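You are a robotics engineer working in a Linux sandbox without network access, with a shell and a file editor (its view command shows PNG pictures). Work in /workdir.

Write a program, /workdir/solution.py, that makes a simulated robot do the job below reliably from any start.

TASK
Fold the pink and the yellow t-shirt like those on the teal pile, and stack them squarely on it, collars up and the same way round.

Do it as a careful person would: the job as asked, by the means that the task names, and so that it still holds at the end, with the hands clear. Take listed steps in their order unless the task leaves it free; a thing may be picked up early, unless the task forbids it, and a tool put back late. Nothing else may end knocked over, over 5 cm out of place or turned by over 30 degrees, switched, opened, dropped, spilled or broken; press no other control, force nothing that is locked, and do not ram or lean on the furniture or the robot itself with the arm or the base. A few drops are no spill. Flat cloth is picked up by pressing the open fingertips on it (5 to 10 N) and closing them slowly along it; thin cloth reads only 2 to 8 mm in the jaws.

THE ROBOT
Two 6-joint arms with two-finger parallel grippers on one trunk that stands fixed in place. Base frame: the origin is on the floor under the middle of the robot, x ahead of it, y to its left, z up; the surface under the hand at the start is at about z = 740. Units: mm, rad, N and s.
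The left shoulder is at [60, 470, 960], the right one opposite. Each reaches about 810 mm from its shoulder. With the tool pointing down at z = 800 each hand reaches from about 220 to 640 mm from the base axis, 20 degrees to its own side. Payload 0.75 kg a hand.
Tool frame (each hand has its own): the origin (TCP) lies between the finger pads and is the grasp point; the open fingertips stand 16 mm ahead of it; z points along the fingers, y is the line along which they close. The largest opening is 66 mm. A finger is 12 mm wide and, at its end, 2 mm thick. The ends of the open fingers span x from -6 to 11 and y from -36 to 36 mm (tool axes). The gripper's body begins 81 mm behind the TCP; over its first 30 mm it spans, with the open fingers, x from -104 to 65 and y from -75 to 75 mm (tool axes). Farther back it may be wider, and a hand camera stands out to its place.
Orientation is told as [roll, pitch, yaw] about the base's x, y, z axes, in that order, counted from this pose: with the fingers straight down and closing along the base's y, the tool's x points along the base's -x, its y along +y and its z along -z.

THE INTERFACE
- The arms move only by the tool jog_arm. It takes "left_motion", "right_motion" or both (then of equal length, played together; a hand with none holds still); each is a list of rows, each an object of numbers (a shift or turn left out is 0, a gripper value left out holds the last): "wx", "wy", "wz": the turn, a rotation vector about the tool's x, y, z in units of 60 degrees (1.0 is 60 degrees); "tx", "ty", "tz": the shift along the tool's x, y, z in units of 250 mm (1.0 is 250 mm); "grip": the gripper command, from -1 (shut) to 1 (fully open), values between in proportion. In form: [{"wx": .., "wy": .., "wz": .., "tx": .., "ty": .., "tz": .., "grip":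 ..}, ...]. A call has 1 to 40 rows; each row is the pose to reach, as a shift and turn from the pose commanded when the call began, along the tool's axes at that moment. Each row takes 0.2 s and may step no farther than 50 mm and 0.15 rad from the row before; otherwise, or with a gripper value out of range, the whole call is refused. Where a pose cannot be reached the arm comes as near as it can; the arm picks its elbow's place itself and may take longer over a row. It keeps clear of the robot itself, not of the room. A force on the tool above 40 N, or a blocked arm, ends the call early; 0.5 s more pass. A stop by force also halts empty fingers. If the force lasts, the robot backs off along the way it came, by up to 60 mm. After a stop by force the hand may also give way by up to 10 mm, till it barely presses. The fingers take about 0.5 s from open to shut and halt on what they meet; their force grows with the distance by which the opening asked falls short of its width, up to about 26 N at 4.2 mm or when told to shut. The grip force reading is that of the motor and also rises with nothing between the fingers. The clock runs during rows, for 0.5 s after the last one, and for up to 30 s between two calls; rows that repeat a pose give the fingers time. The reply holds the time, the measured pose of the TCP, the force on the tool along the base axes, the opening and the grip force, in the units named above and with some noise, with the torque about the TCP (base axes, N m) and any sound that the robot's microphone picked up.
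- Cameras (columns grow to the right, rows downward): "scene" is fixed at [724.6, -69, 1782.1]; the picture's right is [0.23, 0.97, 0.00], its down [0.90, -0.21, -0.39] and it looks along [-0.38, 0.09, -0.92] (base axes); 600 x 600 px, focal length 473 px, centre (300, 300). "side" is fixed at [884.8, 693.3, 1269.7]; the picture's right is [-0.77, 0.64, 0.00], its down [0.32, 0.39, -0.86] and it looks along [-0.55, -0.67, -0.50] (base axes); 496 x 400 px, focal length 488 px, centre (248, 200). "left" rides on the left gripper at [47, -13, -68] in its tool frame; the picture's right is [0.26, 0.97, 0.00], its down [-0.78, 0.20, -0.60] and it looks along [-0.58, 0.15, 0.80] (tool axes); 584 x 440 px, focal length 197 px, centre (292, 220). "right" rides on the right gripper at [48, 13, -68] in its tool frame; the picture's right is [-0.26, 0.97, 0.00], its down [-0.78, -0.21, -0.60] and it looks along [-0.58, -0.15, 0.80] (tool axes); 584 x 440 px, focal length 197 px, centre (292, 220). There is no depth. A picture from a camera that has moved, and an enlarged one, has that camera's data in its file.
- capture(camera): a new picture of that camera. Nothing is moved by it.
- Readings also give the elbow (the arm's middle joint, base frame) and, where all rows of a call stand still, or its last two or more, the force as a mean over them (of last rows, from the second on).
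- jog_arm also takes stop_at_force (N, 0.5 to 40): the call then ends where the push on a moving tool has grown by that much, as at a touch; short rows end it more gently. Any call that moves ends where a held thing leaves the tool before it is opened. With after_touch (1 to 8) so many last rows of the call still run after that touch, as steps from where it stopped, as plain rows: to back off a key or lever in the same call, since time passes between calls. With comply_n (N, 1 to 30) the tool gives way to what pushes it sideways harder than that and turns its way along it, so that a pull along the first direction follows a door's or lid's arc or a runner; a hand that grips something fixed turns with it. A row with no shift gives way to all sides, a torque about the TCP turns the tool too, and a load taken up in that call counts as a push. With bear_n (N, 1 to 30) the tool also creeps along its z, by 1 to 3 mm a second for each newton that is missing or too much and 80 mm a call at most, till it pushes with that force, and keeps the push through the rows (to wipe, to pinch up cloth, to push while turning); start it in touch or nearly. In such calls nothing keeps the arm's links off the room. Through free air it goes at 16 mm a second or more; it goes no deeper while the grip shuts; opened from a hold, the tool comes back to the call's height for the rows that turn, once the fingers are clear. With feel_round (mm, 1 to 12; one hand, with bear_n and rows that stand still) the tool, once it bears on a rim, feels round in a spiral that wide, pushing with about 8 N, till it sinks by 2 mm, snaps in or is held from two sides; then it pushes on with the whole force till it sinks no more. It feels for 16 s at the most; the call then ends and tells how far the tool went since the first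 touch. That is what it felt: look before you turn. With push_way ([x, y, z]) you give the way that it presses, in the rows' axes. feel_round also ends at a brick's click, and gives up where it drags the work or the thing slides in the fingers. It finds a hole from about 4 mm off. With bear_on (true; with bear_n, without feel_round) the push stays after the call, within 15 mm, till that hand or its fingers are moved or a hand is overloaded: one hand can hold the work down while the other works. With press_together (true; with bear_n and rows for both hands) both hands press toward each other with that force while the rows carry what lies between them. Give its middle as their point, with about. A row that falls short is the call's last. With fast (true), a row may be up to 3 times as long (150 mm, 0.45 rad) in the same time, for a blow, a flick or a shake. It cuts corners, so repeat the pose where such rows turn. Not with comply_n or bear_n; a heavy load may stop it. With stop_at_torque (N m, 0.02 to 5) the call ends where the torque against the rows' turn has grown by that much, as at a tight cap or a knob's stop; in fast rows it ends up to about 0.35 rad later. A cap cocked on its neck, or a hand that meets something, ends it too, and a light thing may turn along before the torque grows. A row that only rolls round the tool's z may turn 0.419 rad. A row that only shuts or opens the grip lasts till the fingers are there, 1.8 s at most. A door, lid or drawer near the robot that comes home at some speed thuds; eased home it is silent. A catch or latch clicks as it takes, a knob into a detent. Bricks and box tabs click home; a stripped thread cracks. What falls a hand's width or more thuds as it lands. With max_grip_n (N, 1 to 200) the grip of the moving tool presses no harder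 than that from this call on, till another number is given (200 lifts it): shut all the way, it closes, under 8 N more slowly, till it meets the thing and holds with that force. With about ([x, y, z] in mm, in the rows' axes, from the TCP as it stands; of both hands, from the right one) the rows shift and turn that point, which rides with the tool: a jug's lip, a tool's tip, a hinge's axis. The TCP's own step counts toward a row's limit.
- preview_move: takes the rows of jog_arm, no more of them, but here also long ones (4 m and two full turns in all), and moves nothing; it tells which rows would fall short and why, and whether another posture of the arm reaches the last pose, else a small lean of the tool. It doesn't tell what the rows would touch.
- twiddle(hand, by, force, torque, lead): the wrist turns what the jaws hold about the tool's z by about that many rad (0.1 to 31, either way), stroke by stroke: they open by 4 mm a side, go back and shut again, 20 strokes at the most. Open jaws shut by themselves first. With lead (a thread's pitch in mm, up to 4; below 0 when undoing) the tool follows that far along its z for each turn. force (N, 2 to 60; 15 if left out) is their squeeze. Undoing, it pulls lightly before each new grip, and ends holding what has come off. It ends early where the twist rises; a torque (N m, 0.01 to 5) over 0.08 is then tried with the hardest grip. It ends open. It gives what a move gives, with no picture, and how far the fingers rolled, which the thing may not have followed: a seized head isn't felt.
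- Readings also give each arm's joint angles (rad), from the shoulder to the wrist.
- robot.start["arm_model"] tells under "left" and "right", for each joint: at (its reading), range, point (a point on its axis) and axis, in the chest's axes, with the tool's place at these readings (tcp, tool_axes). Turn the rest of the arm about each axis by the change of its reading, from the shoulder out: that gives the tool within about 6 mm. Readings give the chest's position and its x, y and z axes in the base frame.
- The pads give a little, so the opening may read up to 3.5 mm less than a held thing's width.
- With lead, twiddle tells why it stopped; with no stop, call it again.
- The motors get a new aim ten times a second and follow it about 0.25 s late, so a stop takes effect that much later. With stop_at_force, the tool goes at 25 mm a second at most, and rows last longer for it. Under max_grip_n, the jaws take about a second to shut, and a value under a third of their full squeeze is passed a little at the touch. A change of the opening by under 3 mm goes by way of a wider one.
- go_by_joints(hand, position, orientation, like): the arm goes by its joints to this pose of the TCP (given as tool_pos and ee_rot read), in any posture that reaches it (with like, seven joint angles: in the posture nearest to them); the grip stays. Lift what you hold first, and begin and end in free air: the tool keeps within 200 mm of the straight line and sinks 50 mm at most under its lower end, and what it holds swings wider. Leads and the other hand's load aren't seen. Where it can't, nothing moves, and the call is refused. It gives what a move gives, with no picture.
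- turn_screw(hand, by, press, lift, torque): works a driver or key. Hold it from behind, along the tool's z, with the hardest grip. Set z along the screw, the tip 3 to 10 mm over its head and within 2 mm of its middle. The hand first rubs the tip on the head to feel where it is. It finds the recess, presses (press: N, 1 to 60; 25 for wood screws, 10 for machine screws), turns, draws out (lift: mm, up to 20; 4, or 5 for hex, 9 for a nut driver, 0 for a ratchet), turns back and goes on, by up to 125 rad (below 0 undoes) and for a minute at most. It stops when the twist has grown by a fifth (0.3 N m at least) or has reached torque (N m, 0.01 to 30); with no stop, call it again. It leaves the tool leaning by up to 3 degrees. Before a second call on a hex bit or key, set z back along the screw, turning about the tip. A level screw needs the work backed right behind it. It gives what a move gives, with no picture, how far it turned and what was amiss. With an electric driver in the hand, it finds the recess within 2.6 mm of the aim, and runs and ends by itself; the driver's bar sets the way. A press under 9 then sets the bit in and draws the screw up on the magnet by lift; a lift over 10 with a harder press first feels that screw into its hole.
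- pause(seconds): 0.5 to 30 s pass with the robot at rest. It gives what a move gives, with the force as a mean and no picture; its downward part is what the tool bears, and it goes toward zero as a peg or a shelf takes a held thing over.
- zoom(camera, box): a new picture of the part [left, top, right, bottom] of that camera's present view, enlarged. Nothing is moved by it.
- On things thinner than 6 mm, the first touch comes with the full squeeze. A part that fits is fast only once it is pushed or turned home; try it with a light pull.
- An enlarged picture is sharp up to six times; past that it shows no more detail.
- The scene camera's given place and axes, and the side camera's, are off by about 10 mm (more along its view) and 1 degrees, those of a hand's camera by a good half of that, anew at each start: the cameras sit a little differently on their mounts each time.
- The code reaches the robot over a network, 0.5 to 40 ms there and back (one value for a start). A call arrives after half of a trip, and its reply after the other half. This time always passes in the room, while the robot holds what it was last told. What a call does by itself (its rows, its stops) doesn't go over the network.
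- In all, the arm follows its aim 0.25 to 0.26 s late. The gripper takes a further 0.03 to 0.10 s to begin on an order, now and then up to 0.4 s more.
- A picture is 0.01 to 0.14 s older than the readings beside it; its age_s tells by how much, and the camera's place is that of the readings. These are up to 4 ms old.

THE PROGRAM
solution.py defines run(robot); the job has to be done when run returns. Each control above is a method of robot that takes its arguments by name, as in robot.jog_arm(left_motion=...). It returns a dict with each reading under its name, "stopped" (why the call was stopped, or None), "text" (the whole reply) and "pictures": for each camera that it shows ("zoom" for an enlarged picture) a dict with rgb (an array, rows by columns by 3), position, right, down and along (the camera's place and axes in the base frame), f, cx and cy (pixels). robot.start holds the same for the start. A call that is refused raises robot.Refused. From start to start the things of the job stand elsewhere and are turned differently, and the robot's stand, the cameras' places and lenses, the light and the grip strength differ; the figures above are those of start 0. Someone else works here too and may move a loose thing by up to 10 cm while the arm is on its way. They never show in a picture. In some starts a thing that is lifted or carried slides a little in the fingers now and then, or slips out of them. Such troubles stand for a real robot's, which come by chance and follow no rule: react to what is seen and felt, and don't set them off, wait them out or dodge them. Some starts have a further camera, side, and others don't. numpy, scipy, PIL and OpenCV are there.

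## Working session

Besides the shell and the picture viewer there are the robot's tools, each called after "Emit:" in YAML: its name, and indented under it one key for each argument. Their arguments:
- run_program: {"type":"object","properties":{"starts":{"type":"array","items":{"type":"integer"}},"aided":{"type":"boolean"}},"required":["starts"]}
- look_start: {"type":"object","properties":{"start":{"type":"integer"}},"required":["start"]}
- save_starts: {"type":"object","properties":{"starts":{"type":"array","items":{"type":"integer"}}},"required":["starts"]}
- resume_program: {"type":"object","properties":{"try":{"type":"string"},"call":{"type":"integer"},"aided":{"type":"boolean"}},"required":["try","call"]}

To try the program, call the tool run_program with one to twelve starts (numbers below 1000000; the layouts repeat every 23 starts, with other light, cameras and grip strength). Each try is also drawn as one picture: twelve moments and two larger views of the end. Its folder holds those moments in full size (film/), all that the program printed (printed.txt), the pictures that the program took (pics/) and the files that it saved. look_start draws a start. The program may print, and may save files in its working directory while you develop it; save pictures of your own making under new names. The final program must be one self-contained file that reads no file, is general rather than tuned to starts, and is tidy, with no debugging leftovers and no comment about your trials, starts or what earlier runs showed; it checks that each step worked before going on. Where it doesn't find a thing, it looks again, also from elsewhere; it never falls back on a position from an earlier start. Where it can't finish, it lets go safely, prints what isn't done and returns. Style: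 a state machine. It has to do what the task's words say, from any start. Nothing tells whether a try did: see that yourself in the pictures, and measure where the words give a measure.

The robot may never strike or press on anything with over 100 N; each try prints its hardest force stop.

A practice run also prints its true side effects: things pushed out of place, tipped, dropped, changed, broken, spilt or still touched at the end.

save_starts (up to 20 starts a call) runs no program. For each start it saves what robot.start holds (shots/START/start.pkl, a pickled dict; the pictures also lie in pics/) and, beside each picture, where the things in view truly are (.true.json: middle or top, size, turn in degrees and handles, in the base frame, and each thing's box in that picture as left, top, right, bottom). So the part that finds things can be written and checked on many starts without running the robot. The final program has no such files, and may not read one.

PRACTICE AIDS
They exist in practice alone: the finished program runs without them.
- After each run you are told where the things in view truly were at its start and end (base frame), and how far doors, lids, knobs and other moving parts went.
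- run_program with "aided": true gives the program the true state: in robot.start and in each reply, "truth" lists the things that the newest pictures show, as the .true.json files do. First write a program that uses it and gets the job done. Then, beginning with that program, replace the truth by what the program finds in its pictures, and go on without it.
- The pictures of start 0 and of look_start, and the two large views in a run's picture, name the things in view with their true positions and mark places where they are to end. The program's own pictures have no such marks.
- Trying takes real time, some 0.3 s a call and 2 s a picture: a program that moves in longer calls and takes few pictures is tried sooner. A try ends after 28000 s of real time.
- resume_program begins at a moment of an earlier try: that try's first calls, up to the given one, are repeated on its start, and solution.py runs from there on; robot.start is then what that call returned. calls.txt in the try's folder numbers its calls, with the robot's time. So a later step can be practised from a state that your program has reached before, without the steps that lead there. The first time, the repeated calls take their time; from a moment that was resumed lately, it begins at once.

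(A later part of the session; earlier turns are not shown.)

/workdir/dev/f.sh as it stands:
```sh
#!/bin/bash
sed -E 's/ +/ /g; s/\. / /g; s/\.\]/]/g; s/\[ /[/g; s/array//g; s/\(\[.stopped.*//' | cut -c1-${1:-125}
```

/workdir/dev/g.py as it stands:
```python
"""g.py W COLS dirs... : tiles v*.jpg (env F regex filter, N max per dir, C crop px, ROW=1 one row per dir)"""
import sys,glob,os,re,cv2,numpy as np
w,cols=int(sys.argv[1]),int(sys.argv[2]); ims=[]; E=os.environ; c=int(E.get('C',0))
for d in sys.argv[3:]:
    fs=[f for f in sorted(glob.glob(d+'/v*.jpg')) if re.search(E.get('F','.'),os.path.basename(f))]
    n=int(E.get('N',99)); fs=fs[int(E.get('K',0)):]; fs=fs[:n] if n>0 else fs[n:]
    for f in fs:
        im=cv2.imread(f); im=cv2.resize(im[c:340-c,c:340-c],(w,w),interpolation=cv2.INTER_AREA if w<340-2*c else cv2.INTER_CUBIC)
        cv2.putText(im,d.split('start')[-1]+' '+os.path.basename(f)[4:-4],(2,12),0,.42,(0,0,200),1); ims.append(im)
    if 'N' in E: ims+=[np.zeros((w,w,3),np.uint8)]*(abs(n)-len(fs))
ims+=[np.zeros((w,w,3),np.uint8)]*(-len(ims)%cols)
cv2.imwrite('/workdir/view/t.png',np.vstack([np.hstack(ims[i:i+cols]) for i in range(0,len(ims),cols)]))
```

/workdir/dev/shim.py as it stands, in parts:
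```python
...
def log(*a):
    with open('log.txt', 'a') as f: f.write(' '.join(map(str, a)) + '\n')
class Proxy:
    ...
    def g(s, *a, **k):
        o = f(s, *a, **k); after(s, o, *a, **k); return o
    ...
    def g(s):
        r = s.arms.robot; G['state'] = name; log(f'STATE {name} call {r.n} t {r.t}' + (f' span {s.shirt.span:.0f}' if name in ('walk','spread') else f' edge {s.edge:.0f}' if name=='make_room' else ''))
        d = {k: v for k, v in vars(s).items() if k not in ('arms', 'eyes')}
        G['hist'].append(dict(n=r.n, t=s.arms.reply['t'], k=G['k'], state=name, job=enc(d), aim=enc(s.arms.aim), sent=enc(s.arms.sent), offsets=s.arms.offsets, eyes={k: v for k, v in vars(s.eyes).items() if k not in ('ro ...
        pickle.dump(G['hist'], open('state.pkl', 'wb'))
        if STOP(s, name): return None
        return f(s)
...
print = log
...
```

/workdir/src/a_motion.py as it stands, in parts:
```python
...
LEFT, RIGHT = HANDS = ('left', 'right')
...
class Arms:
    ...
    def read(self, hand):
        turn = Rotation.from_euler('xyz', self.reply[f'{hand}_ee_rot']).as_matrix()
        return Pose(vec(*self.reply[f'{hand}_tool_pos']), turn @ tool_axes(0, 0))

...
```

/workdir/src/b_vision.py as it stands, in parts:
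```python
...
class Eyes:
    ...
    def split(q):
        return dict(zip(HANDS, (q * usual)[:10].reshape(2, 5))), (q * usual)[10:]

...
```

Emit:
run_program:
  starts: [116,117,118,119,120,121,122,123,124,125,126,127]
  aided: true

```text
start 116: the program ran to its end; ended at 432 s after 358 calls; force stops 1, the hardest at 40 N; side effects: none; picture: runs/059_start116/film.png
truly, at the start (base frame, mm): pink t-shirt middle [484.0, 434.0, 766.0], its own corners (two of the hem, then the upper outer ends) [[498.0, 422.0, 741.0], [487.0, 488.0, 741.0], [480.0, 529.0, 745.0], [519.0, 342.0, 741.0]], the middle of its top edge [525.0, 542.0, 741.0], 24% lying open; yellow t-shirt middle [427.0, -356.0, 766.0], its own corners (two of the hem, then the upper outer ends) [[413.0, -344.0, 741.0], [424.0, -410.0, 741.0], [431.0, -451.0, 745.0], [392.0, -264.0, 741.0]], the middle of its top edge [386.0, -464.0, 741.0], 24% lying open
truly, at the end (base frame, mm): pink t-shirt middle [426.0, 504.0, 753.0], its own corners (two of the hem, then the upper outer ends) [[303.0, 548.0, 742.0], [324.0, 455.0, 749.0], [427.0, 525.0, 745.0], [398.0, 568.0, 753.0]], the middle of its top edge [338.0, 505.0, 742.0], 27% lying open; yellow t-shirt middle [414.0, 95.0, 767.0], its own corners (two of the hem, then the upper outer ends) [[378.0, 53.0, 741.0], [416.0, 134.0, 747.0], [471.0, 15.0, 741.0], [378.0, 160.0, 743.0]], the middle of its top edge [482.0, 157.0, 773.0], 21% lying open

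start 117: the program ran to its end; ended at 455 s after 374 calls; force stops 1, the hardest at 40 N; side effects: none; picture: runs/059_start117/film.png
truly, at the start (base frame, mm): pink t-shirt middle [501.0, 382.0, 766.0], its own corners (two of the hem, then the upper outer ends) [[520.0, 378.0, 741.0], [479.0, 431.0, 741.0], [453.0, 464.0, 745.0], [576.0, 316.0, 741.0]], the middle of its top edge [487.0, 496.0, 741.0], 24% lying open; yellow t-shirt middle [427.0, -301.0, 766.0], its own corners (two of the hem, then the upper outer ends) [[416.0, -285.0, 741.0], [412.0, -352.0, 741.0], [409.0, -394.0, 745.0], [414.0, -202.0, 741.0]], the middle of its top edge [362.0, -396.0, 741.0], 24% lying open
truly, at the end (base frame, mm): pink t-shirt middle [427.0, 498.0, 751.0], its own corners (two of the hem, then the upper outer ends) [[361.0, 609.0, 749.0], [317.0, 458.0, 748.0], [436.0, 512.0, 745.0], [409.0, 562.0, 753.0]], the middle of its top edge [329.0, 497.0, 742.0], 29% lying open; yellow t-shirt middle [422.0, 89.0, 768.0], its own corners (two of the hem, then the upper outer ends) [[406.0, 130.0, 742.0], [462.0, 100.0, 742.0], [471.0, 59.0, 762.0], [455.0, 152.0, 743.0]], the middle of its top edge [455.0, 140.0, 780.0], 19% lying open

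start 118: the program ran to its end; ended at 339 s after 248 calls; force stops 0; side effects: pink shirt on the floor; picture: runs/059_start118/film.png
truly, at the start (base frame, mm): pink t-shirt middle [630.0, 354.0, 766.0], its own corners (two of the hem, then the upper outer ends) [[646.0, 345.0, 741.0], [621.0, 407.0, 741.0], [605.0, 446.0, 745.0], [684.0, 271.0, 741.0]], the middle of its top edge [647.0, 468.0, 741.0], 24% lying open; yellow t-shirt middle [550.0, -397.0, 766.0], its own corners (two of the hem, then the upper outer ends) [[535.0, -386.0, 741.0], [551.0, -451.0, 741.0], [561.0, -492.0, 745.0], [508.0, -307.0, 741.0]], the middle of its top edge [517.0, -507.0, 741.0], 24% lying open
truly, at the end (base frame, mm): pink t-shirt middle [373.0, 171.0, 22.0], its own corners (two of the hem, then the upper outer ends) [[314.0, 166.0, 11.0], [229.0, 91.0, 28.0], [415.0, 142.0, 2.0], [350.0, 173.0, 1.0]], the middle of its top edge [479.0, 185.0, 2.0], 28% lying open; yellow t-shirt middle [556.0, -518.0, 760.0], its own corners (two of the hem, then the upper outer ends) [[526.0, -501.0, 742.0], [558.0, -573.0, 741.0], [569.0, -614.0, 746.0], [512.0, -413.0, 741.0]], the middle of its top edge [527.0, -628.0, 742.0], 26% lying open

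start 119: the program ran to its end; ended at 247 s after 201 calls; force stops 0; side effects: pink shirt on the floor; picture: runs/059_start119/film.png
truly, at the start (base frame, mm): pink t-shirt middle [646.0, 426.0, 766.0], its own corners (two of the hem, then the upper outer ends) [[665.0, 424.0, 741.0], [617.0, 470.0, 741.0], [586.0, 499.0, 745.0], [730.0, 373.0, 741.0]], the middle of its top edge [614.0, 536.0, 741.0], 24% lying open; yellow t-shirt middle [554.0, -267.0, 766.0], its own corners (two of the hem, then the upper outer ends) [[540.0, -256.0, 741.0], [553.0, -321.0, 741.0], [562.0, -362.0, 745.0], [515.0, -176.0, 741.0]], the middle of its top edge [518.0, -376.0, 741.0], 24% lying open
truly, at the end (base frame, mm): pink t-shirt middle [426.0, -156.0, 26.0], its own corners (two of the hem, then the upper outer ends) [[288.0, -80.0, 7.0], [379.0, -86.0, 12.0], [384.0, -152.0, 1.0], [490.0, -84.0, 2.0]], the middle of its top edge [500.0, -235.0, 7.0], 23% lying open; yellow t-shirt middle [557.0, -516.0, 760.0], its own corners (two of the hem, then the upper outer ends) [[528.0, -499.0, 742.0], [558.0, -572.0, 741.0], [568.0, -613.0, 746.0], [517.0, -409.0, 741.0]], the middle of its top edge [525.0, -626.0, 742.0], 25% lying open

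start 120: the program ran to its end; ended at 384 s after 279 calls; force stops 0; side effects: none; picture: runs/059_start120/film.png
truly, at the start (base frame, mm): pink t-shirt middle [487.0, 393.0, 766.0], its own corners (two of the hem, then the upper outer ends) [[503.0, 382.0, 741.0], [484.0, 446.0, 741.0], [472.0, 486.0, 745.0], [533.0, 305.0, 741.0]], the middle of its top edge [515.0, 504.0, 741.0], 24% lying open; yellow t-shirt middle [421.0, -310.0, 766.0], its own corners (two of the hem, then the upper outer ends) [[406.0, -299.0, 741.0], [421.0, -364.0, 741.0], [431.0, -405.0, 745.0], [380.0, -220.0, 741.0]], the middle of its top edge [386.0, -420.0, 741.0], 24% lying open
truly, at the end (base frame, mm): pink t-shirt middle [377.0, -21.0, 762.0], its own corners (two of the hem, then the upper outer ends) [[406.0, -108.0, 766.0], [401.0, -102.0, 746.0], [438.0, -2.0, 741.0], [412.0, 54.0, 777.0]], the middle of its top edge [349.0, 54.0, 746.0], 27% lying open; yellow t-shirt middle [420.0, -439.0, 760.0], its own corners (two of the hem, then the upper outer ends) [[393.0, -422.0, 742.0], [422.0, -495.0, 741.0], [432.0, -535.0, 746.0], [382.0, -332.0, 741.0]], the middle of its top edge [390.0, -549.0, 742.0], 26% lying open

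start 121: the program ran to its end; ended at 519 s after 450 calls; force stops 1, the hardest at 50 N; side effects: shirt pile was pushed out of place; picture: runs/059_start121/film.png
truly, at the start (base frame, mm): pink t-shirt middle [359.0, 367.0, 766.0], its own corners (two of the hem, then the upper outer ends) [[377.0, 361.0, 741.0], [343.0, 418.0, 741.0], [320.0, 454.0, 745.0], [426.0, 294.0, 741.0]], the middle of its top edge [358.0, 482.0, 741.0], 24% lying open; yellow t-shirt middle [315.0, -416.0, 766.0], its own corners (two of the hem, then the upper outer ends) [[298.0, -408.0, 741.0], [325.0, -469.0, 741.0], [342.0, -507.0, 745.0], [258.0, -335.0, 741.0]], the middle of its top edge [301.0, -530.0, 741.0], 24% lying open
truly, at the end (base frame, mm): pink t-shirt middle [339.0, 73.0, 764.0], its own corners (two of the hem, then the upper outer ends) [[300.0, 95.0, 741.0], [368.0, 35.0, 742.0], [358.0, 61.0, 749.0], [302.0, 115.0, 748.0]], the middle of its top edge [363.0, 117.0, 761.0], 23% lying open; yellow t-shirt middle [603.0, -458.0, 778.0], its own corners (two of the hem, then the upper outer ends) [[681.0, -331.0, 774.0], [672.0, -459.0, 745.0], [608.0, -515.0, 761.0], [604.0, -463.0, 786.0]], the middle of its top edge [697.0, -522.0, 742.0], 27% lying open; folded teal t-shirt middle [556.0, -379.0, 771.0], turned -91.0 degrees; folded teal t-shirt middle [560.0, -368.0, 750.0], turned -94.0 degrees

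start 122: the program ran to its end; ended at 392 s after 279 calls; force stops 0; side effects: pink shirt is still touched; picture: runs/059_start122/film.png
truly, at the start (base frame, mm): pink t-shirt middle [518.0, 436.0, 766.0], its own corners (two of the hem, then the upper outer ends) [[535.0, 427.0, 741.0], [511.0, 489.0, 741.0], [496.0, 529.0, 745.0], [570.0, 352.0, 741.0]], the middle of its top edge [538.0, 549.0, 741.0], 24% lying open; yellow t-shirt middle [496.0, -322.0, 766.0], its own corners (two of the hem, then the upper outer ends) [[481.0, -310.0, 741.0], [494.0, -376.0, 741.0], [502.0, -417.0, 745.0], [459.0, -230.0, 741.0]], the middle of its top edge [457.0, -430.0, 741.0], 24% lying open
truly, at the end (base frame, mm): pink t-shirt middle [481.0, 62.0, 746.0], its own corners (two of the hem, then the upper outer ends) [[599.0, -151.0, 741.0], [397.0, -147.0, 745.0], [477.0, 153.0, 753.0], [595.0, 200.0, 740.0]], the middle of its top edge [460.0, 253.0, 743.0], 73% lying open; yellow t-shirt middle [496.0, -470.0, 760.0], its own corners (two of the hem, then the upper outer ends) [[468.0, -452.0, 742.0], [496.0, -527.0, 741.0], [504.0, -568.0, 746.0], [461.0, -362.0, 741.0]], the middle of its top edge [461.0, -579.0, 742.0], 26% lying open; folded teal t-shirt middle [755.0, -390.0, 750.0], turned -91.0 degrees; folded teal t-shirt middle [745.0, -394.0, 771.0], turned -89.0 degrees; laundry basket middle [870.0, 550.0, 775.0], turned -85.0 degrees

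start 123: the program ran to its end; ended at 333 s after 224 calls; force stops 2, the hardest at 44 N; side effects: none; picture: runs/059_start123/film.png
truly, at the start (base frame, mm): pink t-shirt middle [318.0, 405.0, 766.0], its own corners (two of the hem, then the upper outer ends) [[334.0, 395.0, 741.0], [314.0, 458.0, 741.0], [301.0, 498.0, 745.0], [366.0, 318.0, 741.0]], the middle of its top edge [344.0, 517.0, 741.0], 24% lying open; yellow t-shirt middle [283.0, -391.0, 766.0], its own corners (two of the hem, then the upper outer ends) [[271.0, -377.0, 741.0], [271.0, -444.0, 741.0], [271.0, -486.0, 745.0], [264.0, -294.0, 741.0]], the middle of its top edge [224.0, -490.0, 741.0], 24% lying open; laundry basket middle [670.0, 550.0, 775.0], turned -85.0 degrees
truly, at the end (base frame, mm): pink t-shirt middle [385.0, -2.0, 770.0], its own corners (two of the hem, then the upper outer ends) [[384.0, 0.0, 741.0], [418.0, -85.0, 742.0], [319.0, 23.0, 777.0], [453.0, 81.0, 741.0]], the middle of its top edge [297.0, -32.0, 767.0], 22% lying open; yellow t-shirt middle [281.0, -456.0, 759.0], its own corners (two of the hem, then the upper outer ends) [[257.0, -435.0, 742.0], [273.0, -512.0, 741.0], [275.0, -553.0, 746.0], [263.0, -345.0, 741.0]], the middle of its top edge [230.0, -558.0, 742.0], 26% lying open; folded teal t-shirt middle [545.0, -394.0, 771.0], turned -89.0 degrees; folded teal t-shirt middle [555.0, -390.0, 750.0], turned -91.0 degrees; laundry basket middle [670.0, 550.0, 775.0], turned -85.0 degrees

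start 124: the program ran to its end; ended at 533 s after 436 calls; force stops 1, the hardest at 40 N; side effects: shirt pile was pushed out of place; picture: runs/059_start124/film.png
truly, at the start (base frame, mm): pink t-shirt middle [537.0, 344.0, 766.0], its own corners (two of the hem, then the upper outer ends) [[552.0, 333.0, 741.0], [534.0, 397.0, 741.0], [522.0, 438.0, 745.0], [582.0, 255.0, 741.0]], the middle of its top edge [566.0, 455.0, 741.0], 24% lying open; yellow t-shirt middle [470.0, -344.0, 766.0], its own corners (two of the hem, then the upper outer ends) [[459.0, -328.0, 741.0], [453.0, -394.0, 741.0], [449.0, -436.0, 745.0], [461.0, -245.0, 741.0]], the middle of its top edge [402.0, -436.0, 741.0], 24% lying open
truly, at the end (base frame, mm): pink t-shirt middle [443.0, 90.0, 771.0], its own corners (two of the hem, then the upper outer ends) [[436.0, 119.0, 742.0], [421.0, 86.0, 742.0], [481.0, 51.0, 743.0], [458.0, 173.0, 753.0]], the middle of its top edge [527.0, 100.0, 745.0], 18% lying open; yellow t-shirt middle [515.0, -246.0, 779.0], its own corners (two of the hem, then the upper outer ends) [[571.0, -213.0, 742.0], [551.0, -311.0, 742.0], [495.0, -277.0, 786.0], [504.0, -272.0, 802.0]], the middle of its top edge [602.0, -300.0, 742.0], 28% lying open; folded teal t-shirt middle [428.0, -195.0, 771.0], turned -101.0 degrees; folded teal t-shirt middle [441.0, -198.0, 750.0], turned -103.0 degrees

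start 125: the program ran to its end; ended at 446 s after 365 calls; force stops 4, the hardest at 57 N; side effects: none; picture: runs/059_start125/film.png
truly, at the start (base frame, mm): pink t-shirt middle [416.0, 226.0, 766.0], its own corners (two of the hem, then the upper outer ends) [[432.0, 215.0, 741.0], [412.0, 279.0, 741.0], [399.0, 319.0, 745.0], [464.0, 139.0, 741.0]], the middle of its top edge [442.0, 338.0, 741.0], 24% lying open; yellow t-shirt middle [324.0, -514.0, 766.0], its own corners (two of the hem, then the upper outer ends) [[308.0, -504.0, 741.0], [330.0, -567.0, 741.0], [344.0, -607.0, 745.0], [274.0, -428.0, 741.0]], the middle of its top edge [302.0, -627.0, 741.0], 24% lying open
truly, at the end (base frame, mm): pink t-shirt middle [426.0, 490.0, 752.0], its own corners (two of the hem, then the upper outer ends) [[314.0, 552.0, 748.0], [335.0, 454.0, 751.0], [427.0, 495.0, 748.0], [428.0, 547.0, 749.0]], the middle of its top edge [324.0, 484.0, 742.0], 29% lying open; yellow t-shirt middle [341.0, 73.0, 768.0], its own corners (two of the hem, then the upper outer ends) [[432.0, 137.0, 743.0], [374.0, 108.0, 774.0], [372.0, -23.0, 741.0], [289.0, 57.0, 741.0]], the middle of its top edge [390.0, 52.0, 742.0], 20% lying open

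start 126: the program ran to its end; ended at 418 s after 350 calls; force stops 1, the hardest at 40 N; side effects: none; picture: runs/059_start126/film.png
truly, at the start (base frame, mm): pink t-shirt middle [419.0, 424.0, 766.0], its own corners (two of the hem, then the upper outer ends) [[437.0, 421.0, 741.0], [392.0, 470.0, 741.0], [363.0, 501.0, 745.0], [499.0, 365.0, 741.0]], the middle of its top edge [394.0, 536.0, 741.0], 24% lying open; yellow t-shirt middle [383.0, -321.0, 766.0], its own corners (two of the hem, then the upper outer ends) [[366.0, -312.0, 741.0], [392.0, -374.0, 741.0], [409.0, -413.0, 745.0], [328.0, -239.0, 741.0]], the middle of its top edge [368.0, -435.0, 741.0], 24% lying open
truly, at the end (base frame, mm): pink t-shirt middle [431.0, 493.0, 752.0], its own corners (two of the hem, then the upper outer ends) [[322.0, 550.0, 752.0], [317.0, 454.0, 747.0], [441.0, 525.0, 745.0], [402.0, 581.0, 748.0]], the middle of its top edge [339.0, 503.0, 742.0], 27% lying open; yellow t-shirt middle [368.0, 99.0, 768.0], its own corners (two of the hem, then the upper outer ends) [[392.0, 190.0, 750.0], [346.0, 120.0, 743.0], [422.0, 61.0, 751.0], [373.0, 109.0, 759.0]], the middle of its top edge [424.0, 177.0, 767.0], 20% lying open

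start 127: the program ran to its end; ended at 383 s after 261 calls; force stops 3, the hardest at 40 N; side effects: pink shirt is still touched; picture: runs/059_start127/film.png
truly, at the start (base frame, mm): pink t-shirt middle [511.0, 433.0, 766.0], its own corners (two of the hem, then the upper outer ends) [[525.0, 421.0, 741.0], [515.0, 487.0, 741.0], [508.0, 528.0, 745.0], [545.0, 340.0, 741.0]], the middle of its top edge [553.0, 540.0, 741.0], 24% lying open; yellow t-shirt middle [431.0, -416.0, 766.0], its own corners (two of the hem, then the upper outer ends) [[416.0, -405.0, 741.0], [431.0, -470.0, 741.0], [440.0, -511.0, 745.0], [392.0, -326.0, 741.0]], the middle of its top edge [395.0, -526.0, 741.0], 25% lying open
truly, at the end (base frame, mm): pink t-shirt middle [450.0, -89.0, 747.0], its own corners (two of the hem, then the upper outer ends) [[424.0, -36.0, 754.0], [336.0, 32.0, 709.0], [607.0, 75.0, 750.0], [372.0, -316.0, 760.0]], the middle of its top edge [575.0, -177.0, 743.0], 61% lying open; yellow t-shirt middle [434.0, -462.0, 760.0], its own corners (two of the hem, then the upper outer ends) [[405.0, -446.0, 742.0], [436.0, -519.0, 741.0], [446.0, -559.0, 746.0], [393.0, -356.0, 741.0]], the middle of its top edge [404.0, -572.0, 742.0], 26% lying open; folded teal t-shirt middle [745.0, -395.0, 771.0], turned -89.0 degrees; folded teal t-shirt middle [755.0, -391.0, 750.0], turned -91.0 degrees
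```

```bash
cd /workdir && cat > dev/s.py <<'E'
"""very compact state trace of runs; env M=1 shows mishaps in full"""
import sys,re,os
AB=dict(pick='P',trail='t',spread='s',turn_over='T',first_side='1',second_side='2',halve='H',smooth='m',swing='w',set_aside='ASIDE ',fetch_pile='F',bring='',scoop='c',flip='f',inspect='I',unstack='U',return_pile='R',report='END')
for d in sys.argv[1:]:
    o=''
    for b in open(d+'/log.txt').read().split('STATE ')[1:]:
        n=b.split()[0]; o+=AB.get(n,'' if n in('survey','calibrate','make_room','plan','stretch') else '<'+n+'>'); g=lambda r:(re.findall(r,b) or [''])[0]
        if n=='second_side': o+='('+' '.join(g(r'fit .*?\] +(\S+) (\S+) A\S+ p\S+ (.*)')).replace(' -',' ')+')'
        if n in('halve','inspect') : o+='('+g(r'(\d+x\d+)')+')'
        if n in('set_aside','report'): o+=g(r' t (\d+)')+'s '
        for m in re.findall(r'^[a-z_]+: (.*)',b,re.M): o+='!'+(m if 'M' in os.environ else 'force' if 'force' in m else ''.join(w[:4] for w in m.split()[-3:]))+' '
        if 'Traceback' in b: o+='CRASH '+b.split('\n')[-3]
    print(d.split('start')[-1],o)
E
python3 dev/s.py runs/059*
```

```text
116 PtsssTsT12(-93 100/98 103 110 105)H(417x180)mwwASIDE 188s PtsssT12(90 99/100 98 106 102)H(418x198)mwwFwc!force c!undetheshir cfI(191x236)URP
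117 PtssTsT12(-90 100/98 112 112 105)H(411x200)mwwASIDE 174s Pts!catctheclot tsssT12(93 100/96 105 106 102)H(414x212)mwwwFwc!force c!undetheshir cfI(198x233)URP
118 Ptssssssssssss!shirwasfoun PtsssTsT12(87 100/100 90 101 113)H(403x173)mwP
119 Ptss!catctheclot tsssTsT12(-88 100/100 105 110 116)TsT12(-87 100/97 75 92 105)H(409x164)m!isinview w!isinview w!isinview w!isinview END247s 
120 Pt!therighhand tsstsssTsTsTsTsT12(-83 97/86 61 97 105)TssTPts!catctheclot tssT!themeasone P
121 PtssTsT12(-88 100/99 87 107 106)H(406x202)mwwASIDE 168s PtsssT12(92 100/100 107 115 102)H(408x200)mwwFwc!force c!undetheshir cfI(195x212)wc!undetheshir c!undetheshir cfI(188x221)UR!isinview R!isinview R!isinview END517s 
122 PtsssssssssssTs!shirwasfoun PtssTsssssTsT12(-91 100/97 105 113 116)T
123 !force PtsssT!force Pts!catctheclot ts!catctheclot t!catctheclot Pts!catctheclot ts!catctheclot ts!themeasone P
124 PtsssT!catctheclot TsT12(-93 100/98 102 105 97)H(413x188)mwwASIDE 210s PtssT12(89 100/100 83 91 87)H(420x184)mwwFwcfI(189x210)wcfI(172x221)UR!slidintoplac R!slidintoplac R
125 Pt!catctheclot tsssTsT12(-90 100/93 103 109 109)H(415x199)mwwASIDE 201s P!catctheclot tsssT12(84 99/100 78 95 103)H(415x185)!outofreac H(415x185)mwwFwc!force c!undetheshir cfI(268x211)URP
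126 PtssTsT12(-93 100/93 103 100 102)H(420x182)mwwASIDE 173s PtsssT12(86 99/98 81 101 100)H(416x193)mwwFwc!force c!undetheshir cfI(187x218)URP
127 Pts!force tsssssssT!catctheclot T!force T!catctheclot PtssT!themeasone Ptss!losttheclot tss!catctheclot t
```

```bash
cd /workdir && for s in 116 124; do echo == $s; sed -n '/STATE scoop/,/STATE inspect/p' runs/059_start$s/log.txt | head -$((s==116?44:19)) | dev/f.sh 96 | sed -E 's/mv#([0-9]+) t[0-9.]+/\1/'; done; rm -f view/t.png; python3 - <<'E'
import glob,cv2,numpy as np
rows=[]
for s in (116,117,121,124,125,126):
    fs=sorted(glob.glob(f'/workdir/runs/059_start{s}/v*.jpg')); g=lambda k,i:([f for f in fs if k in f] or [None])[i]
    sc=[f for f in fs if '_scoop' in f and f<g('_inspect',0)]
    rows.append(np.vstack([cv2.resize(cv2.imread(f)[c:340-c,c:340-c],(200,200)) if f else np.zeros((200,200,3),np.uint8) for f,c in ((sc[0],80),(sc[-1],80),(g('sideflip',0),0),(g('_inspect',0),80))]))
cv2.imwrite('/workdir/view/t.png',np.hstack(rows))
E
```

```text
== 116
STATE scoop call 274 t 330.7
 box [435 165] 1 218x201 ext [234 224]
 277 l:[378 257 102] e[4 -2 8] Fz4 w61.0 r:[375 72 100] e[-2 2 6] Fz4 w61.1 
 279 l:[373 258 26] e[-1 -2 10] Fz20 w59.4 r:[378 72 27] e[0 2 10] Fz15 w60.5 
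 280 l:[373 257 27] e[-1 -2 4] Fz4 w59.9 r:[378 72 27] e[0 2 7] Fz10 w60.5 
 281 l:[376 256 27] e[1 10 5] Fz12 w60.1 r:[385 80 27] e[7 -3 7] Fz8 w61.0 
 282 l:[384 248 27] e[0 0 0] Fz-2 w60.7 r:[388 90 27] e[0 0 0] Fz1 w61.0 stopped in ro
 283 l:[375 269 27] e[1 -0 -3] Fz-7 w61.0 r:[376 63 27] e[-2 4 -1] Fz-4 w60.3 
scoop: a move ended early: stopped in row 2 (left hand): the force on the tool passed its limit 
 284 l:[330 479 243] e[0 -1 -2] Fz2 w32.5 r:[332 -484 238] e[2 -4 -7] Fz1 w32.7 
STATE scoop call 284 t 343.4
 box [435 165] 1 218x201 ext [234 224]
 287 l:[376 262 100] e[2 2 6] Fz3 w60.8 r:[378 71 103] e[1 2 10] Fz3 w61.5 
 289 l:[370 263 26] e[-4 4 9] Fz24 w58.9 r:[379 69 27] e[1 -1 10] Fz12 w61.4 
 290 l:[370 263 26] e[-4 4 3] Fz10 w60.1 r:[379 69 27] e[1 -0 8] Fz9 w61.3 
 291 l:[373 261 26] e[-1 15 3] Fz19 w59.9 r:[386 78 27] e[9 -5 8] Fz11 w61.4 
 292 l:[374 261 26] e[-0 14 2] Fz1 w60.2 r:[386 78 27] e[9 -4 9] Fz8 w61.2 
 293 l:[376 259 27] e[1 13 1] Fz1 w60.8 r:[386 79 27] e[9 -4 9] Fz10 w61.2 
 294 l:[371 249 27] e[-3 3 -0] Fz2 w61.2 r:[386 79 27] e[9 -4 9] Fz9 w61.5 
 295 l:[372 237 28] e[-2 3 0] Fz3 w61.2 r:[390 89 27] e[13 -6 9] Fz7 w61.5 
 296 l:[372 236 28] e[-2 3 0] Fz4 w61.2 r:[390 89 27] e[13 -6 7] Fz7 w61.5 
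 297 l:[373 236 28] e[-2 3 0] Fz2 w61.2 r:[390 90 27] e[13 -6 5] Fz6 w61.5 
 298 l:[373 236 28] e[-2 3 1] Fz3 w61.2 r:[390 89 26] e[13 -6 4] Fz2 w61.0 
 299 l:[373 236 28] e[-2 3 1] Fz3 w61.2 r:[390 90 26] e[13 -6 2] Fz1 w61.0 
 300 l:[373 236 28] e[-1 3 1] Fz2 w61.2 r:[390 90 26] e[13 -6 1] Fz-1 w61.1 
 301 l:[373 236 28] e[-1 3 1] Fz3 w61.2 r:[390 90 26] e[13 -6 -1] Fz-2 w61.1 
 302 l:[373 236 28] e[-1 3 1] Fz2 w61.2 r:[390 89 26] e[12 -6 -2] Fz-4 w61.3 
 303 l:[373 236 28] e[-1 3 1] Fz1 w61.2 r:[389 89 27] e[12 -6 -4] Fz-6 w61.3 
 304 l:[374 236 28] e[-1 2 1] Fz2 w1.7 r:[377 93 24] e[-0 -1 -7] Fz-1 w1.9 
 305 l:[374 268 32] e[0 -1 -4] Fz-8 w61.5 r:[377 59 31] e[-1 -1 -9] Fz-8 w61.3 
scoop: the fingers did not get under the shirt
 306 l:[333 480 243] e[3 0 -2] Fz1 w33.5 r:[330 -475 243] e[-0 5 -2] Fz2 w33.2 
STATE scoop call 306 t 363.5
 box [431 162] -0 217x208 ext [234 224]
 309 l:[375 263 99] e[2 3 6] Fz3 w61.6 r:[368 65 104] e[-5 2 10] Fz4 w61.1 
 311 l:[371 264 26] e[-2 4 9] Fz24 w59.7 r:[371 65 27] e[-2 1 10] Fz13 w61.2 
 312 l:[371 264 26] e[-2 3 3] Fz9 w60.3 r:[371 65 27] e[-2 2 8] Fz9 w60.8 
 313 l:[373 262 27] e[0 15 4] Fz4 w60.3 r:[378 73 27] e[5 -3 8] Fz9 w61.3 
 314 l:[374 262 27] e[1 14 2] Fz15 w60.6 r:[378 73 26] e[6 -3 8] Fz8 w61.3 
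 315 l:[374 261 27] e[2 14 1] Fz9 w61.0 r:[378 73 27] e[6 -3 8] Fz8 w61.3 
 316 l:[375 260 27] e[2 13 -0] Fz3 w61.2 r:[378 74 27] e[6 -3 8] Fz9 w60.8 
 317 l:[369 251 27] e[-3 3 -2] Fz-1 w61.2 r:[378 74 27] e[6 -3 8] Fz9 w61.0 
 318 l:[369 238 27] e[-4 4 -1] Fz1 w61.2 r:[383 83 27] e[11 -6 8] Fz9 w61.0 
 319 l:[369 238 27] e[-4 4 -1] Fz1 w61.2 r:[384 84 27] e[11 -5 6] Fz7 w61.0 
== 124
STATE scoop call 278 t 337.3
 box [435 167] -3 213x193 ext [227 206]
 281 l:[385 257 104] e[2 -4 10] Fz4 w60.9 r:[374 83 109] e[1 3 15] Fz4 w61.1 
 283 l:[384 257 26] e[1 -4 10] Fz12 w60.4 r:[374 79 28] e[1 -0 12] Fz6 w61.1 
 284 l:[384 257 26] e[1 -4 8] Fz8 w60.5 r:[374 79 27] e[1 -0 12] Fz6 w61.1 
 285 l:[388 254 26] e[5 7 8] Fz2 w59.9 r:[382 88 28] e[8 -5 12] Fz6 w61.1 
 286 l:[393 248 27] e[11 13 9] Fz3 w60.3 r:[382 101 27] e[8 -4 12] Fz6 w61.1 
 287 l:[393 243 27] e[11 8 7] Fz1 w60.8 r:[382 102 27] e[8 -4 12] Fz7 w60.9 
 288 l:[392 240 27] e[10 5 6] Fz9 w60.7 r:[382 102 27] e[8 -4 12] Fz6 w60.9 
 289 l:[384 221 27] e[3 -1 6] Fz5 w61.1 r:[385 113 27] e[10 -6 12] Fz8 w60.9 
 290 l:[385 220 27] e[4 -2 6] Fz4 w61.1 r:[385 113 27] e[10 -5 10] Fz5 w60.6 
 291 l:[385 220 27] e[4 -2 6] Fz4 w61.1 r:[385 113 27] e[10 -5 9] Fz3 w60.5 
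 292 l:[385 220 27] e[4 -2 6] Fz5 w61.1 r:[385 113 27] e[10 -5 7] Fz2 w60.7 
 293 l:[385 220 27] e[4 -2 6] Fz5 w61.1 r:[385 113 27] e[10 -5 6] Fz2 w60.9 
 294 l:[385 220 27] e[4 -2 6] Fz5 w61.1 r:[385 113 27] e[10 -5 4] Fz-3 w61.1 
 295 l:[385 220 27] e[4 -2 6] Fz4 w61.1 r:[385 113 27] e[10 -5 3] Fz-4 w60.8 
 296 l:[382 209 27] e[1 -3 6] Fz4 w61.1 r:[383 124 36] e[7 -4 11] Fz5 w61.1 
 297 l:[384 209 27] e[3 -3 6] Fz3 w7.9 r:[384 125 36] e[8 -2 11] Fz2 w6.6 
STATE flip call 297 t 354.2
```

View /workdir/view/t.png

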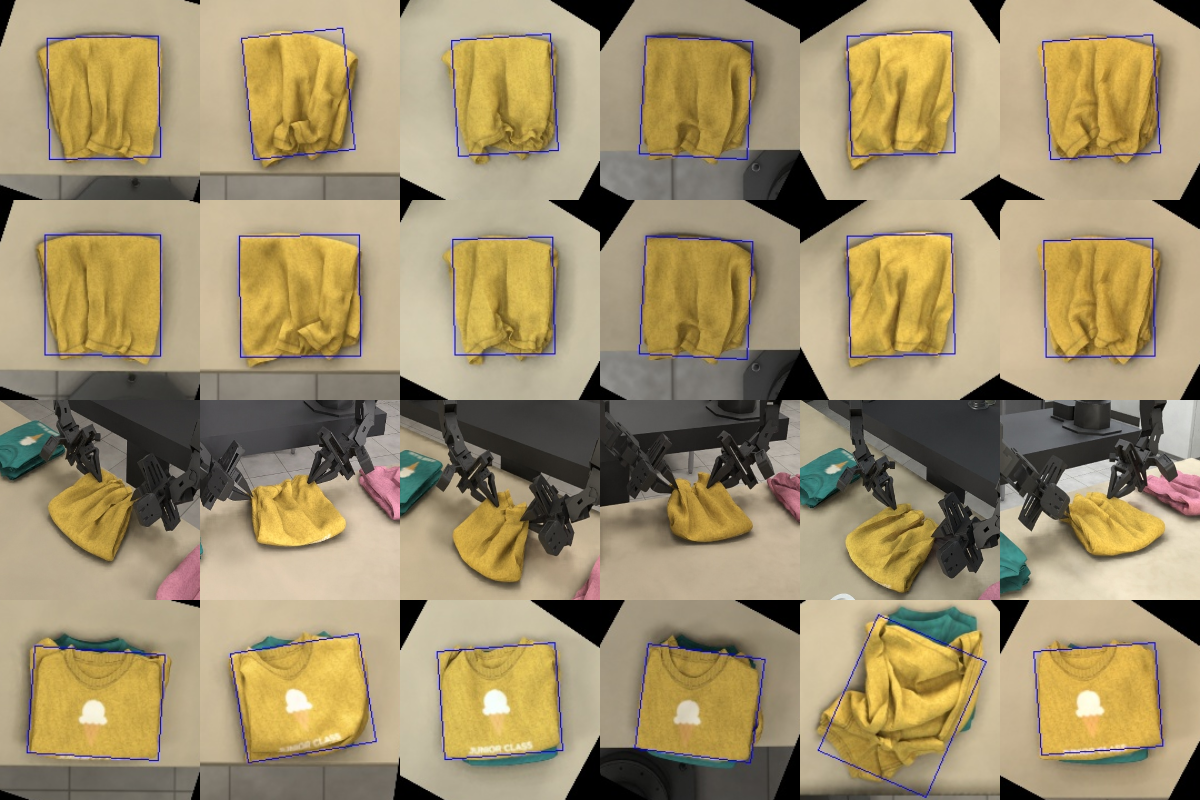

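```bash
cd /workdir
grep -h "ended early" runs/059*/log.txt | grep -v "the force on" | cut -c1-230 | sort -u; for s in 120 122 123 127; do echo $s $(grep -E "^  (cal|res) |^calib|^make_room" runs/059_start$s/log.txt | cut -c1-90); done; grep -m1 -B7 "did not catch" runs/059_start123/log.txt | dev/f.sh 90;  grep -m1 -B7 "did not catch" runs/059_start127/log.txt | dev/f.sh 90; rm -f view/t.png; F='spread|turn_over' N=10 C=10 python3 dev/g.py 156 10 runs/059_start{118,120,122,123,127}; cp view/t.png /tmp/a.png; F='second|halve|smooth|swing' N=-5 C=30 python3 dev/g.py 156 10 runs/059_start{118,119}; python3 -c "
import cv2,numpy as np
cv2.imwrite('view/t.png',np.vstack([cv2.imread('/tmp/a.png'),cv2.imread('view/t.png')]))"
```

```text
halve: a move ended early: out of reach
spread: a move ended early: stopped in row 17 (right hand): the held thing left the tool; the commanded pose is now the measured one
stretch: a move ended early: stopped in row 8 (left hand): the arm was blocked; the commanded pose is now the measured one
stretch: a move ended early: stopped in row 8 (right hand): the arm was blocked; the commanded pose is now the measured one
120 cal -1.1,0.0,0.1,0.9,-3.0 -1.5,-0.1,-0.3,2.0,1.5 -2.6,-1.7,11.2,0.1,-0.2,-0.6 res 1,1,1,0,1,8,1,0,1 0,-0,0,-0,0,-0,-0,0
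122 cal 0.9,-0.1,0.0,0.2,1.1 0.5,0.1,-0.3,-0.6,-1.9 0.2,1.3,-2.0,0.4,0.0,0.7 res 0,0,1,2,1,1,8,1,2 0,0,-0,-0,-0,0,0,-0
123 cal 0.1,-0.2,-0.1,-3.6,-4.2 -0.4,0.2,-0.1,-2.0,0.5 -2.3,-0.9,12.2,0.1,-0.6,-0.1 res 37,1,9,0,1,2,1,1,0 0,1,-0,-0,-0,-1,1,-0 make_room: a move ended early: stopped in row 4 (right hand): the force on the tool passed
127 cal -0.8,0.0,0.1,1.7,1.0 -1.4,-0.1,-0.1,3.0,3.7 -0.3,1.3,2.3,0.2,-0.7,0.5 res 1,2,1,0,1,2,1,9,1,1 0,-0,0,-0,-0,0,-0,0
 fit [297 6] 84 95/24 A67 p0.00 -12 -35 -58
 mv#133 t165.4 l:[279 257 111] e[4 11 -2] Fz-6 w0.3 r:[289 -246 18] e[14 -1 6] Fz3 w1.9 
 pinch {'left': ([454., 156])}
 mv#134 t166.6 l:[460 171 47] e[7 15 3] Fz2 w36.0 r:[289 -247 18] e[14 -1 6] Fz4 w1.9 
 mv#135 t167.9 l:[464 166 3] e[14 7 13] Fz14 w0.0 r:[289 -247 18] e[13 -1 6] Fz2 w1.9 
 mv#136 t170.2 l:[463 168 3] e[16 8 14] Fz13 w0.0 r:[288 -248 18] e[13 -2 6] Fz3 w1.9 
 mv#137 t172.4 l:[460 167 3] e[17 7 15] Fz13 w0.0 r:[288 -248 18] e[13 -2 6] Fz2 w1.9 
spread: the fingers did not catch the cloth
 fit [425 -2] -81 83/92 A110 p0.00 -95 -106 -131
 pinch {'left': ([529., 180]), 'right': ([602., -190])}
 mv#153 t205.8 l:[527 175 49] e[0 4 5] Fz1 w37.9 r:[597 -174 58] e[1 2 15] Fz2 w38.1 
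 mv#155 t207.8 l:[529 170 2] e[7 -4 15] Fz11 w2.8 r:[595 -173 4] e[7 8 19] Fz5 w0.0 
 mv#156 t209.5 l:[529 170 2] e[7 -4 15] Fz11 w2.8 r:[593 -167 5] e[9 8 22] Fz5 w0.0 
 mv#157 t211.8 l:[529 170 2] e[7 -4 15] Fz10 w2.8 r:[592 -164 4] e[11 8 22] Fz8 w0.0 
 mv#158 t213.5 l:[517 180 74] e[-4 5 -14] Fz-5 w0.0 r:[592 -164 4] e[11 8 22] Fz8 w0.0 
turn_over: the fingers did not catch the cloth
```

View /workdir/view/t.png

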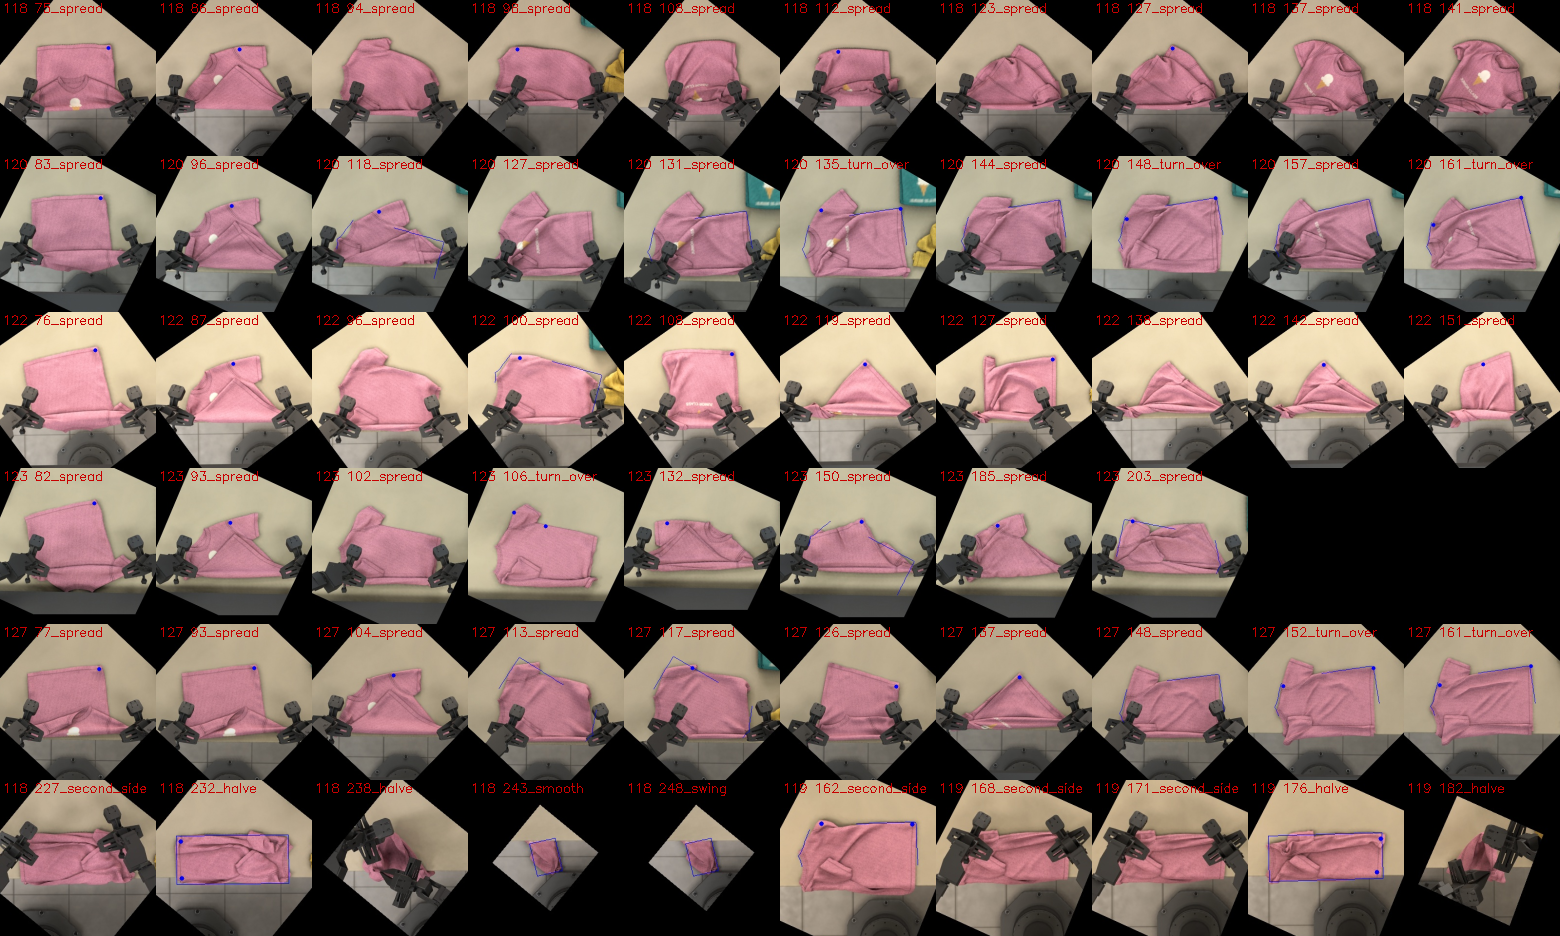

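```bash
cd /workdir && c(){ dev/f.sh 100 | sed -E 's/mv#([0-9]+) t[0-9.]+/\1/; s/stopped in row/ROW/'; }; sed -n '/STATE halve/,/STATE smooth/p' runs/059_start119/log.txt | c; for s in 120 123 127; do echo == $s; grep -B1 -E "mv#.*stopped" runs/059_start$s/log.txt | grep -v '^--' | c; done; grep -E "STATE spread" runs/059_start118/log.txt | head -3; for s in 118 119 122 123; do ls runs/059_start$s/pics | grep -c side; done; ls runs/059_start119/pics | grep -E '^18' | tr '\n' ' '; grep -o "out of reach.\{0,150\}" runs/059_start125/log.txt | head -1;  grep -B1 "mv#.*out of reach" runs/059_start125/log.txt | c
```

```text
STATE halve call 174 t 218.3
 box [505 88] 272 409x164 ext [432 186]
 pinch {'left': ([452., -96]), 'right': ([573., -110])}
 177 l:[450 -98 45] e[-3 2 -4] Fz5 w43.6 r:[571 -105 49] e[-2 -1 1] Fz2 w42.9 
 179 l:[451 -101 8] e[6 -11 21] Fz7 w2.3 r:[571 -97 9] e[6 12 21] Fz10 w3.2 
 180 l:[464 -199 204] e[3 1 -34] Fz-6 w1.8 r:[570 -183 218] e[-2 3 -16] Fz-5 w2.7 
 183 l:[435 -174 15] e[2 3 -12] Fz-6 w1.7 r:[573 -209 30] e[-1 3 6] Fz2 w2.8 
 184 l:[434 -173 105] e[1 4 -22] Fz-6 w0.0 r:[567 -210 110] e[-6 2 -15] Fz-5 w0.1 
 185 l:[329 476 242] e[-1 -4 -3] Fz-4 w0.0 r:[334 -477 241] e[4 2 -4] Fz2 w0.1 
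STATE smooth call 185 t 232.2
== 120
STATE stretch call 274 t 374.3
 275 l:[461 85 343] e[0 0 0] Fz-5 w2.5 r:[443 -62 351] e[0 0 0] Fz-1 w2.2 ROW 8
== 123
 53 l:[219 768 291] e[-0 -1 -7] Fz-3 w0.0 r:[294 -368 63] e[0 2 3] Fz4 w65.5 
 55 l:[219 768 291] e[0 0 0] Fz1 w0.0 r:[296 -366 16] e[0 0 0] Fz8 w65.4 ROW 4 (
STATE stretch call 109 t 125.6
 110 l:[425 83 337] e[0 0 0] Fz-5 w2.5 r:[415 -72 345] e[0 0 0] Fz-6 w2.2 ROW 8
STATE spread call 219 t 319.8 span 544
 220 l:[406 276 126] e[0 0 0] Fz-3 w2.4 r:[407 -272 130] e[0 0 0] Fz-2 w0.0 ROW
== 127
 pinch {'right': ([622., -80])}
 79 l:[363 216 17] e[0 0 0] Fz2 w3.4 r:[623 -73 49] e[0 0 0] Fz-2 w36.1 ROW 4 (r
 pinch {'left': ([529., 174]), 'right': ([608., -200])}
 162 l:[528 166 42] e[0 0 0] Fz0 w38.0 r:[609 -178 66] e[0 0 0] Fz0 w38.0 ROW 5
 169 l:[527 161 2] e[5 -9 15] Fz10 w3.2 r:[598 -180 5] e[10 4 21] Fz6 w0.2 
 170 l:[527 161 2] e[0 0 0] Fz3 w3.2 r:[604 -172 34] e[0 0 0] Fz2 w43.9 ROW 6 (
STATE stretch call 206 t 284.1
 207 l:[466 77 363] e[0 0 0] Fz-5 w2.1 r:[476 -92 363] e[0 0 0] Fz-3 w1.8 ROW 8
STATE spread call 72 t 78.8 span 425
STATE spread call 83 t 96.0 span 467
STATE spread call 91 t 109.0 span 357
2
2
2
2
180_zoom.json 180_zoom.png 182_scene.json 182_scene.png 185_scene.json 185_scene.png 186_zoom.json 186_zoom.png 188_scene.json 188_scene.png 189_zoom.json 189_zoom.png out of reach, approached as far as the arm can: row 2 (row 2: the arm would meet the robot's body; short by 9.0 mm and 0.0 rad)"], [[-0.129, 0.211, 0.0, 2.423, 0.
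 62 l:[378 452 37] e[2 -2 -1] Fz3 w5.2 r:[246 91 45] e[-2 -3 1] Fz1 w37.7 
 63 l:[378 452 37] e[2 -2 -1] Fz2 w5.2 r:[247 93 8] e[0 0 0] Fz2 w37.7 (["right hand out of
 64 l:[377 452 37] e[2 -2 -1] Fz2 w5.2 r:[248 95 9] e[0 0 0] Fz3 w42.8 (["right hand out of
 65 l:[377 452 37] e[2 -2 -1] Fz3 w5.2 r:[252 106 11] e[0 0 0] Fz3 w47.8 (["right hand out 
--
 pinch {'left': ([432., 160]), 'right': ([282., 176])}
 241 l:[431 167 38] e[0 0 0] Fz4 w43.0 r:[282 174 39] e[0 0 0] Fz4 w42.7 (["right hand out
--
 245 l:[432 151 51] e[-2 -2 2] Fz4 w42.9 r:[284 180 50] e[-1 -0 1] Fz4 w43.2 
 247 l:[432 151 26] e[0 0 0] Fz4 w42.9 r:[286 181 33] e[0 0 0] Fz6 w43.2 (["right hand out
 248 l:[433 150 8] e[0 0 0] Fz8 w48.1 r:[287 181 21] e[0 0 0] Fz4 w47.5 (["right hand out 
```

```bash
cd /workdir && grep -o "hand out of reach.\{0,130\}" runs/059_start125/log.txt | tail -1; grep -E "mv#(79|162|170|207) " runs/059_start127/log.txt | grep -o "stopped in.\{0,70\}\|\[\[.*"; grep -E "mv#(78|161|206) " runs/059_start127/log.txt | dev/f.sh 100; grep -E "mv#(109) " runs/059_start123/log.txt | dev/f.sh 100; grep -E "^ *(79|162) " runs/059_start127/calls.txt | cut -c1-200; python3 - <<'E'
import cv2,numpy as np
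a=[cv2.resize(cv2.imread(f'/workdir/runs/059_start119/pics/{n}.png')[s],(330,330)) for n,s in (('180_zoom',np.s_[:]),('179_scene',np.s_[200:560,130:490]),('182_scene',np.s_[200:560,130:490])) if cv2.imread(f'/workdir/runs/059_start119/pics/{n}.png') is not None]
cv2.imwrite('/workdir/view/u.png',np.hstack(a))
E
```

```text
hand out of reach, approached as far as the arm can: row 4 (row 4: the arm would meet the robot's body; short by 15.0 mm and 0.0 rad)"], [[0.586, 0
stopped in row 4 (right hand): the force on the tool passed its limit at 40 N (t
stopped in row 4 (right hand): the force on the tool passed its limit at 40 N (t
[[0.681, 0.494, 0.0, 1.911, 0.03, 0.703, 0.342], [0.637, 1.169, 0.0, 0.534, -0.047, 0.925, 0.005]])
stopped in row 5 (right hand): the force on the tool passed its limit at 40 N (t
stopped in row 5 (right hand): the force on the tool passed its limit at 40 N (t
[[0.559, 0.934, 0.0, 0.953, 0.031, 1.243, 0.382], [0.52, 1.136, 0.0, 0.478, -0.075, 1.34, 0.342]])
stopped in row 6 (right hand): the force on the tool passed its limit at 40 N (t
stopped in row 6 (right hand): the force on the tool passed its limit at 40 N (t
[[0.567, 0.967, 0.0, 1.025, 0.033, 1.094, 0.387], [0.534, 1.162, 0.0, 0.536, -0.077, 1.265, 0.335]])
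stopped in row 8 (left hand): the arm was blocked; the commanded pose is now the
stopped in row 8 (left hand): the arm was blocked; the commanded pose is now the
[[0.771, 0.14, 0.0, 1.452, -0.044, 0.653, 0.141], [0.771, 0.126, 0.0, 1.478, -0.089, 0.588, 0.119]])
 mv#78 t81.5 l:[364 215 17] e[5 -4 5] Fz4 w3.4 r:[353 -221 106] e[-6 -2 -7] Fz-6 w0.0 
 mv#206 t284.1 l:[563 3 6] e[3 -13 21] Fz8 w1.9 r:[598 -130 4] e[9 5 20] Fz9 w1.8 
 mv#109 t125.6 l:[540 146 3] e[7 -5 17] Fz19 w3.0 r:[492 34 5] e[3 10 20] Fz11 w2.7 
79 83.6 s jog_arm
162 219.2 s jog_arm
```

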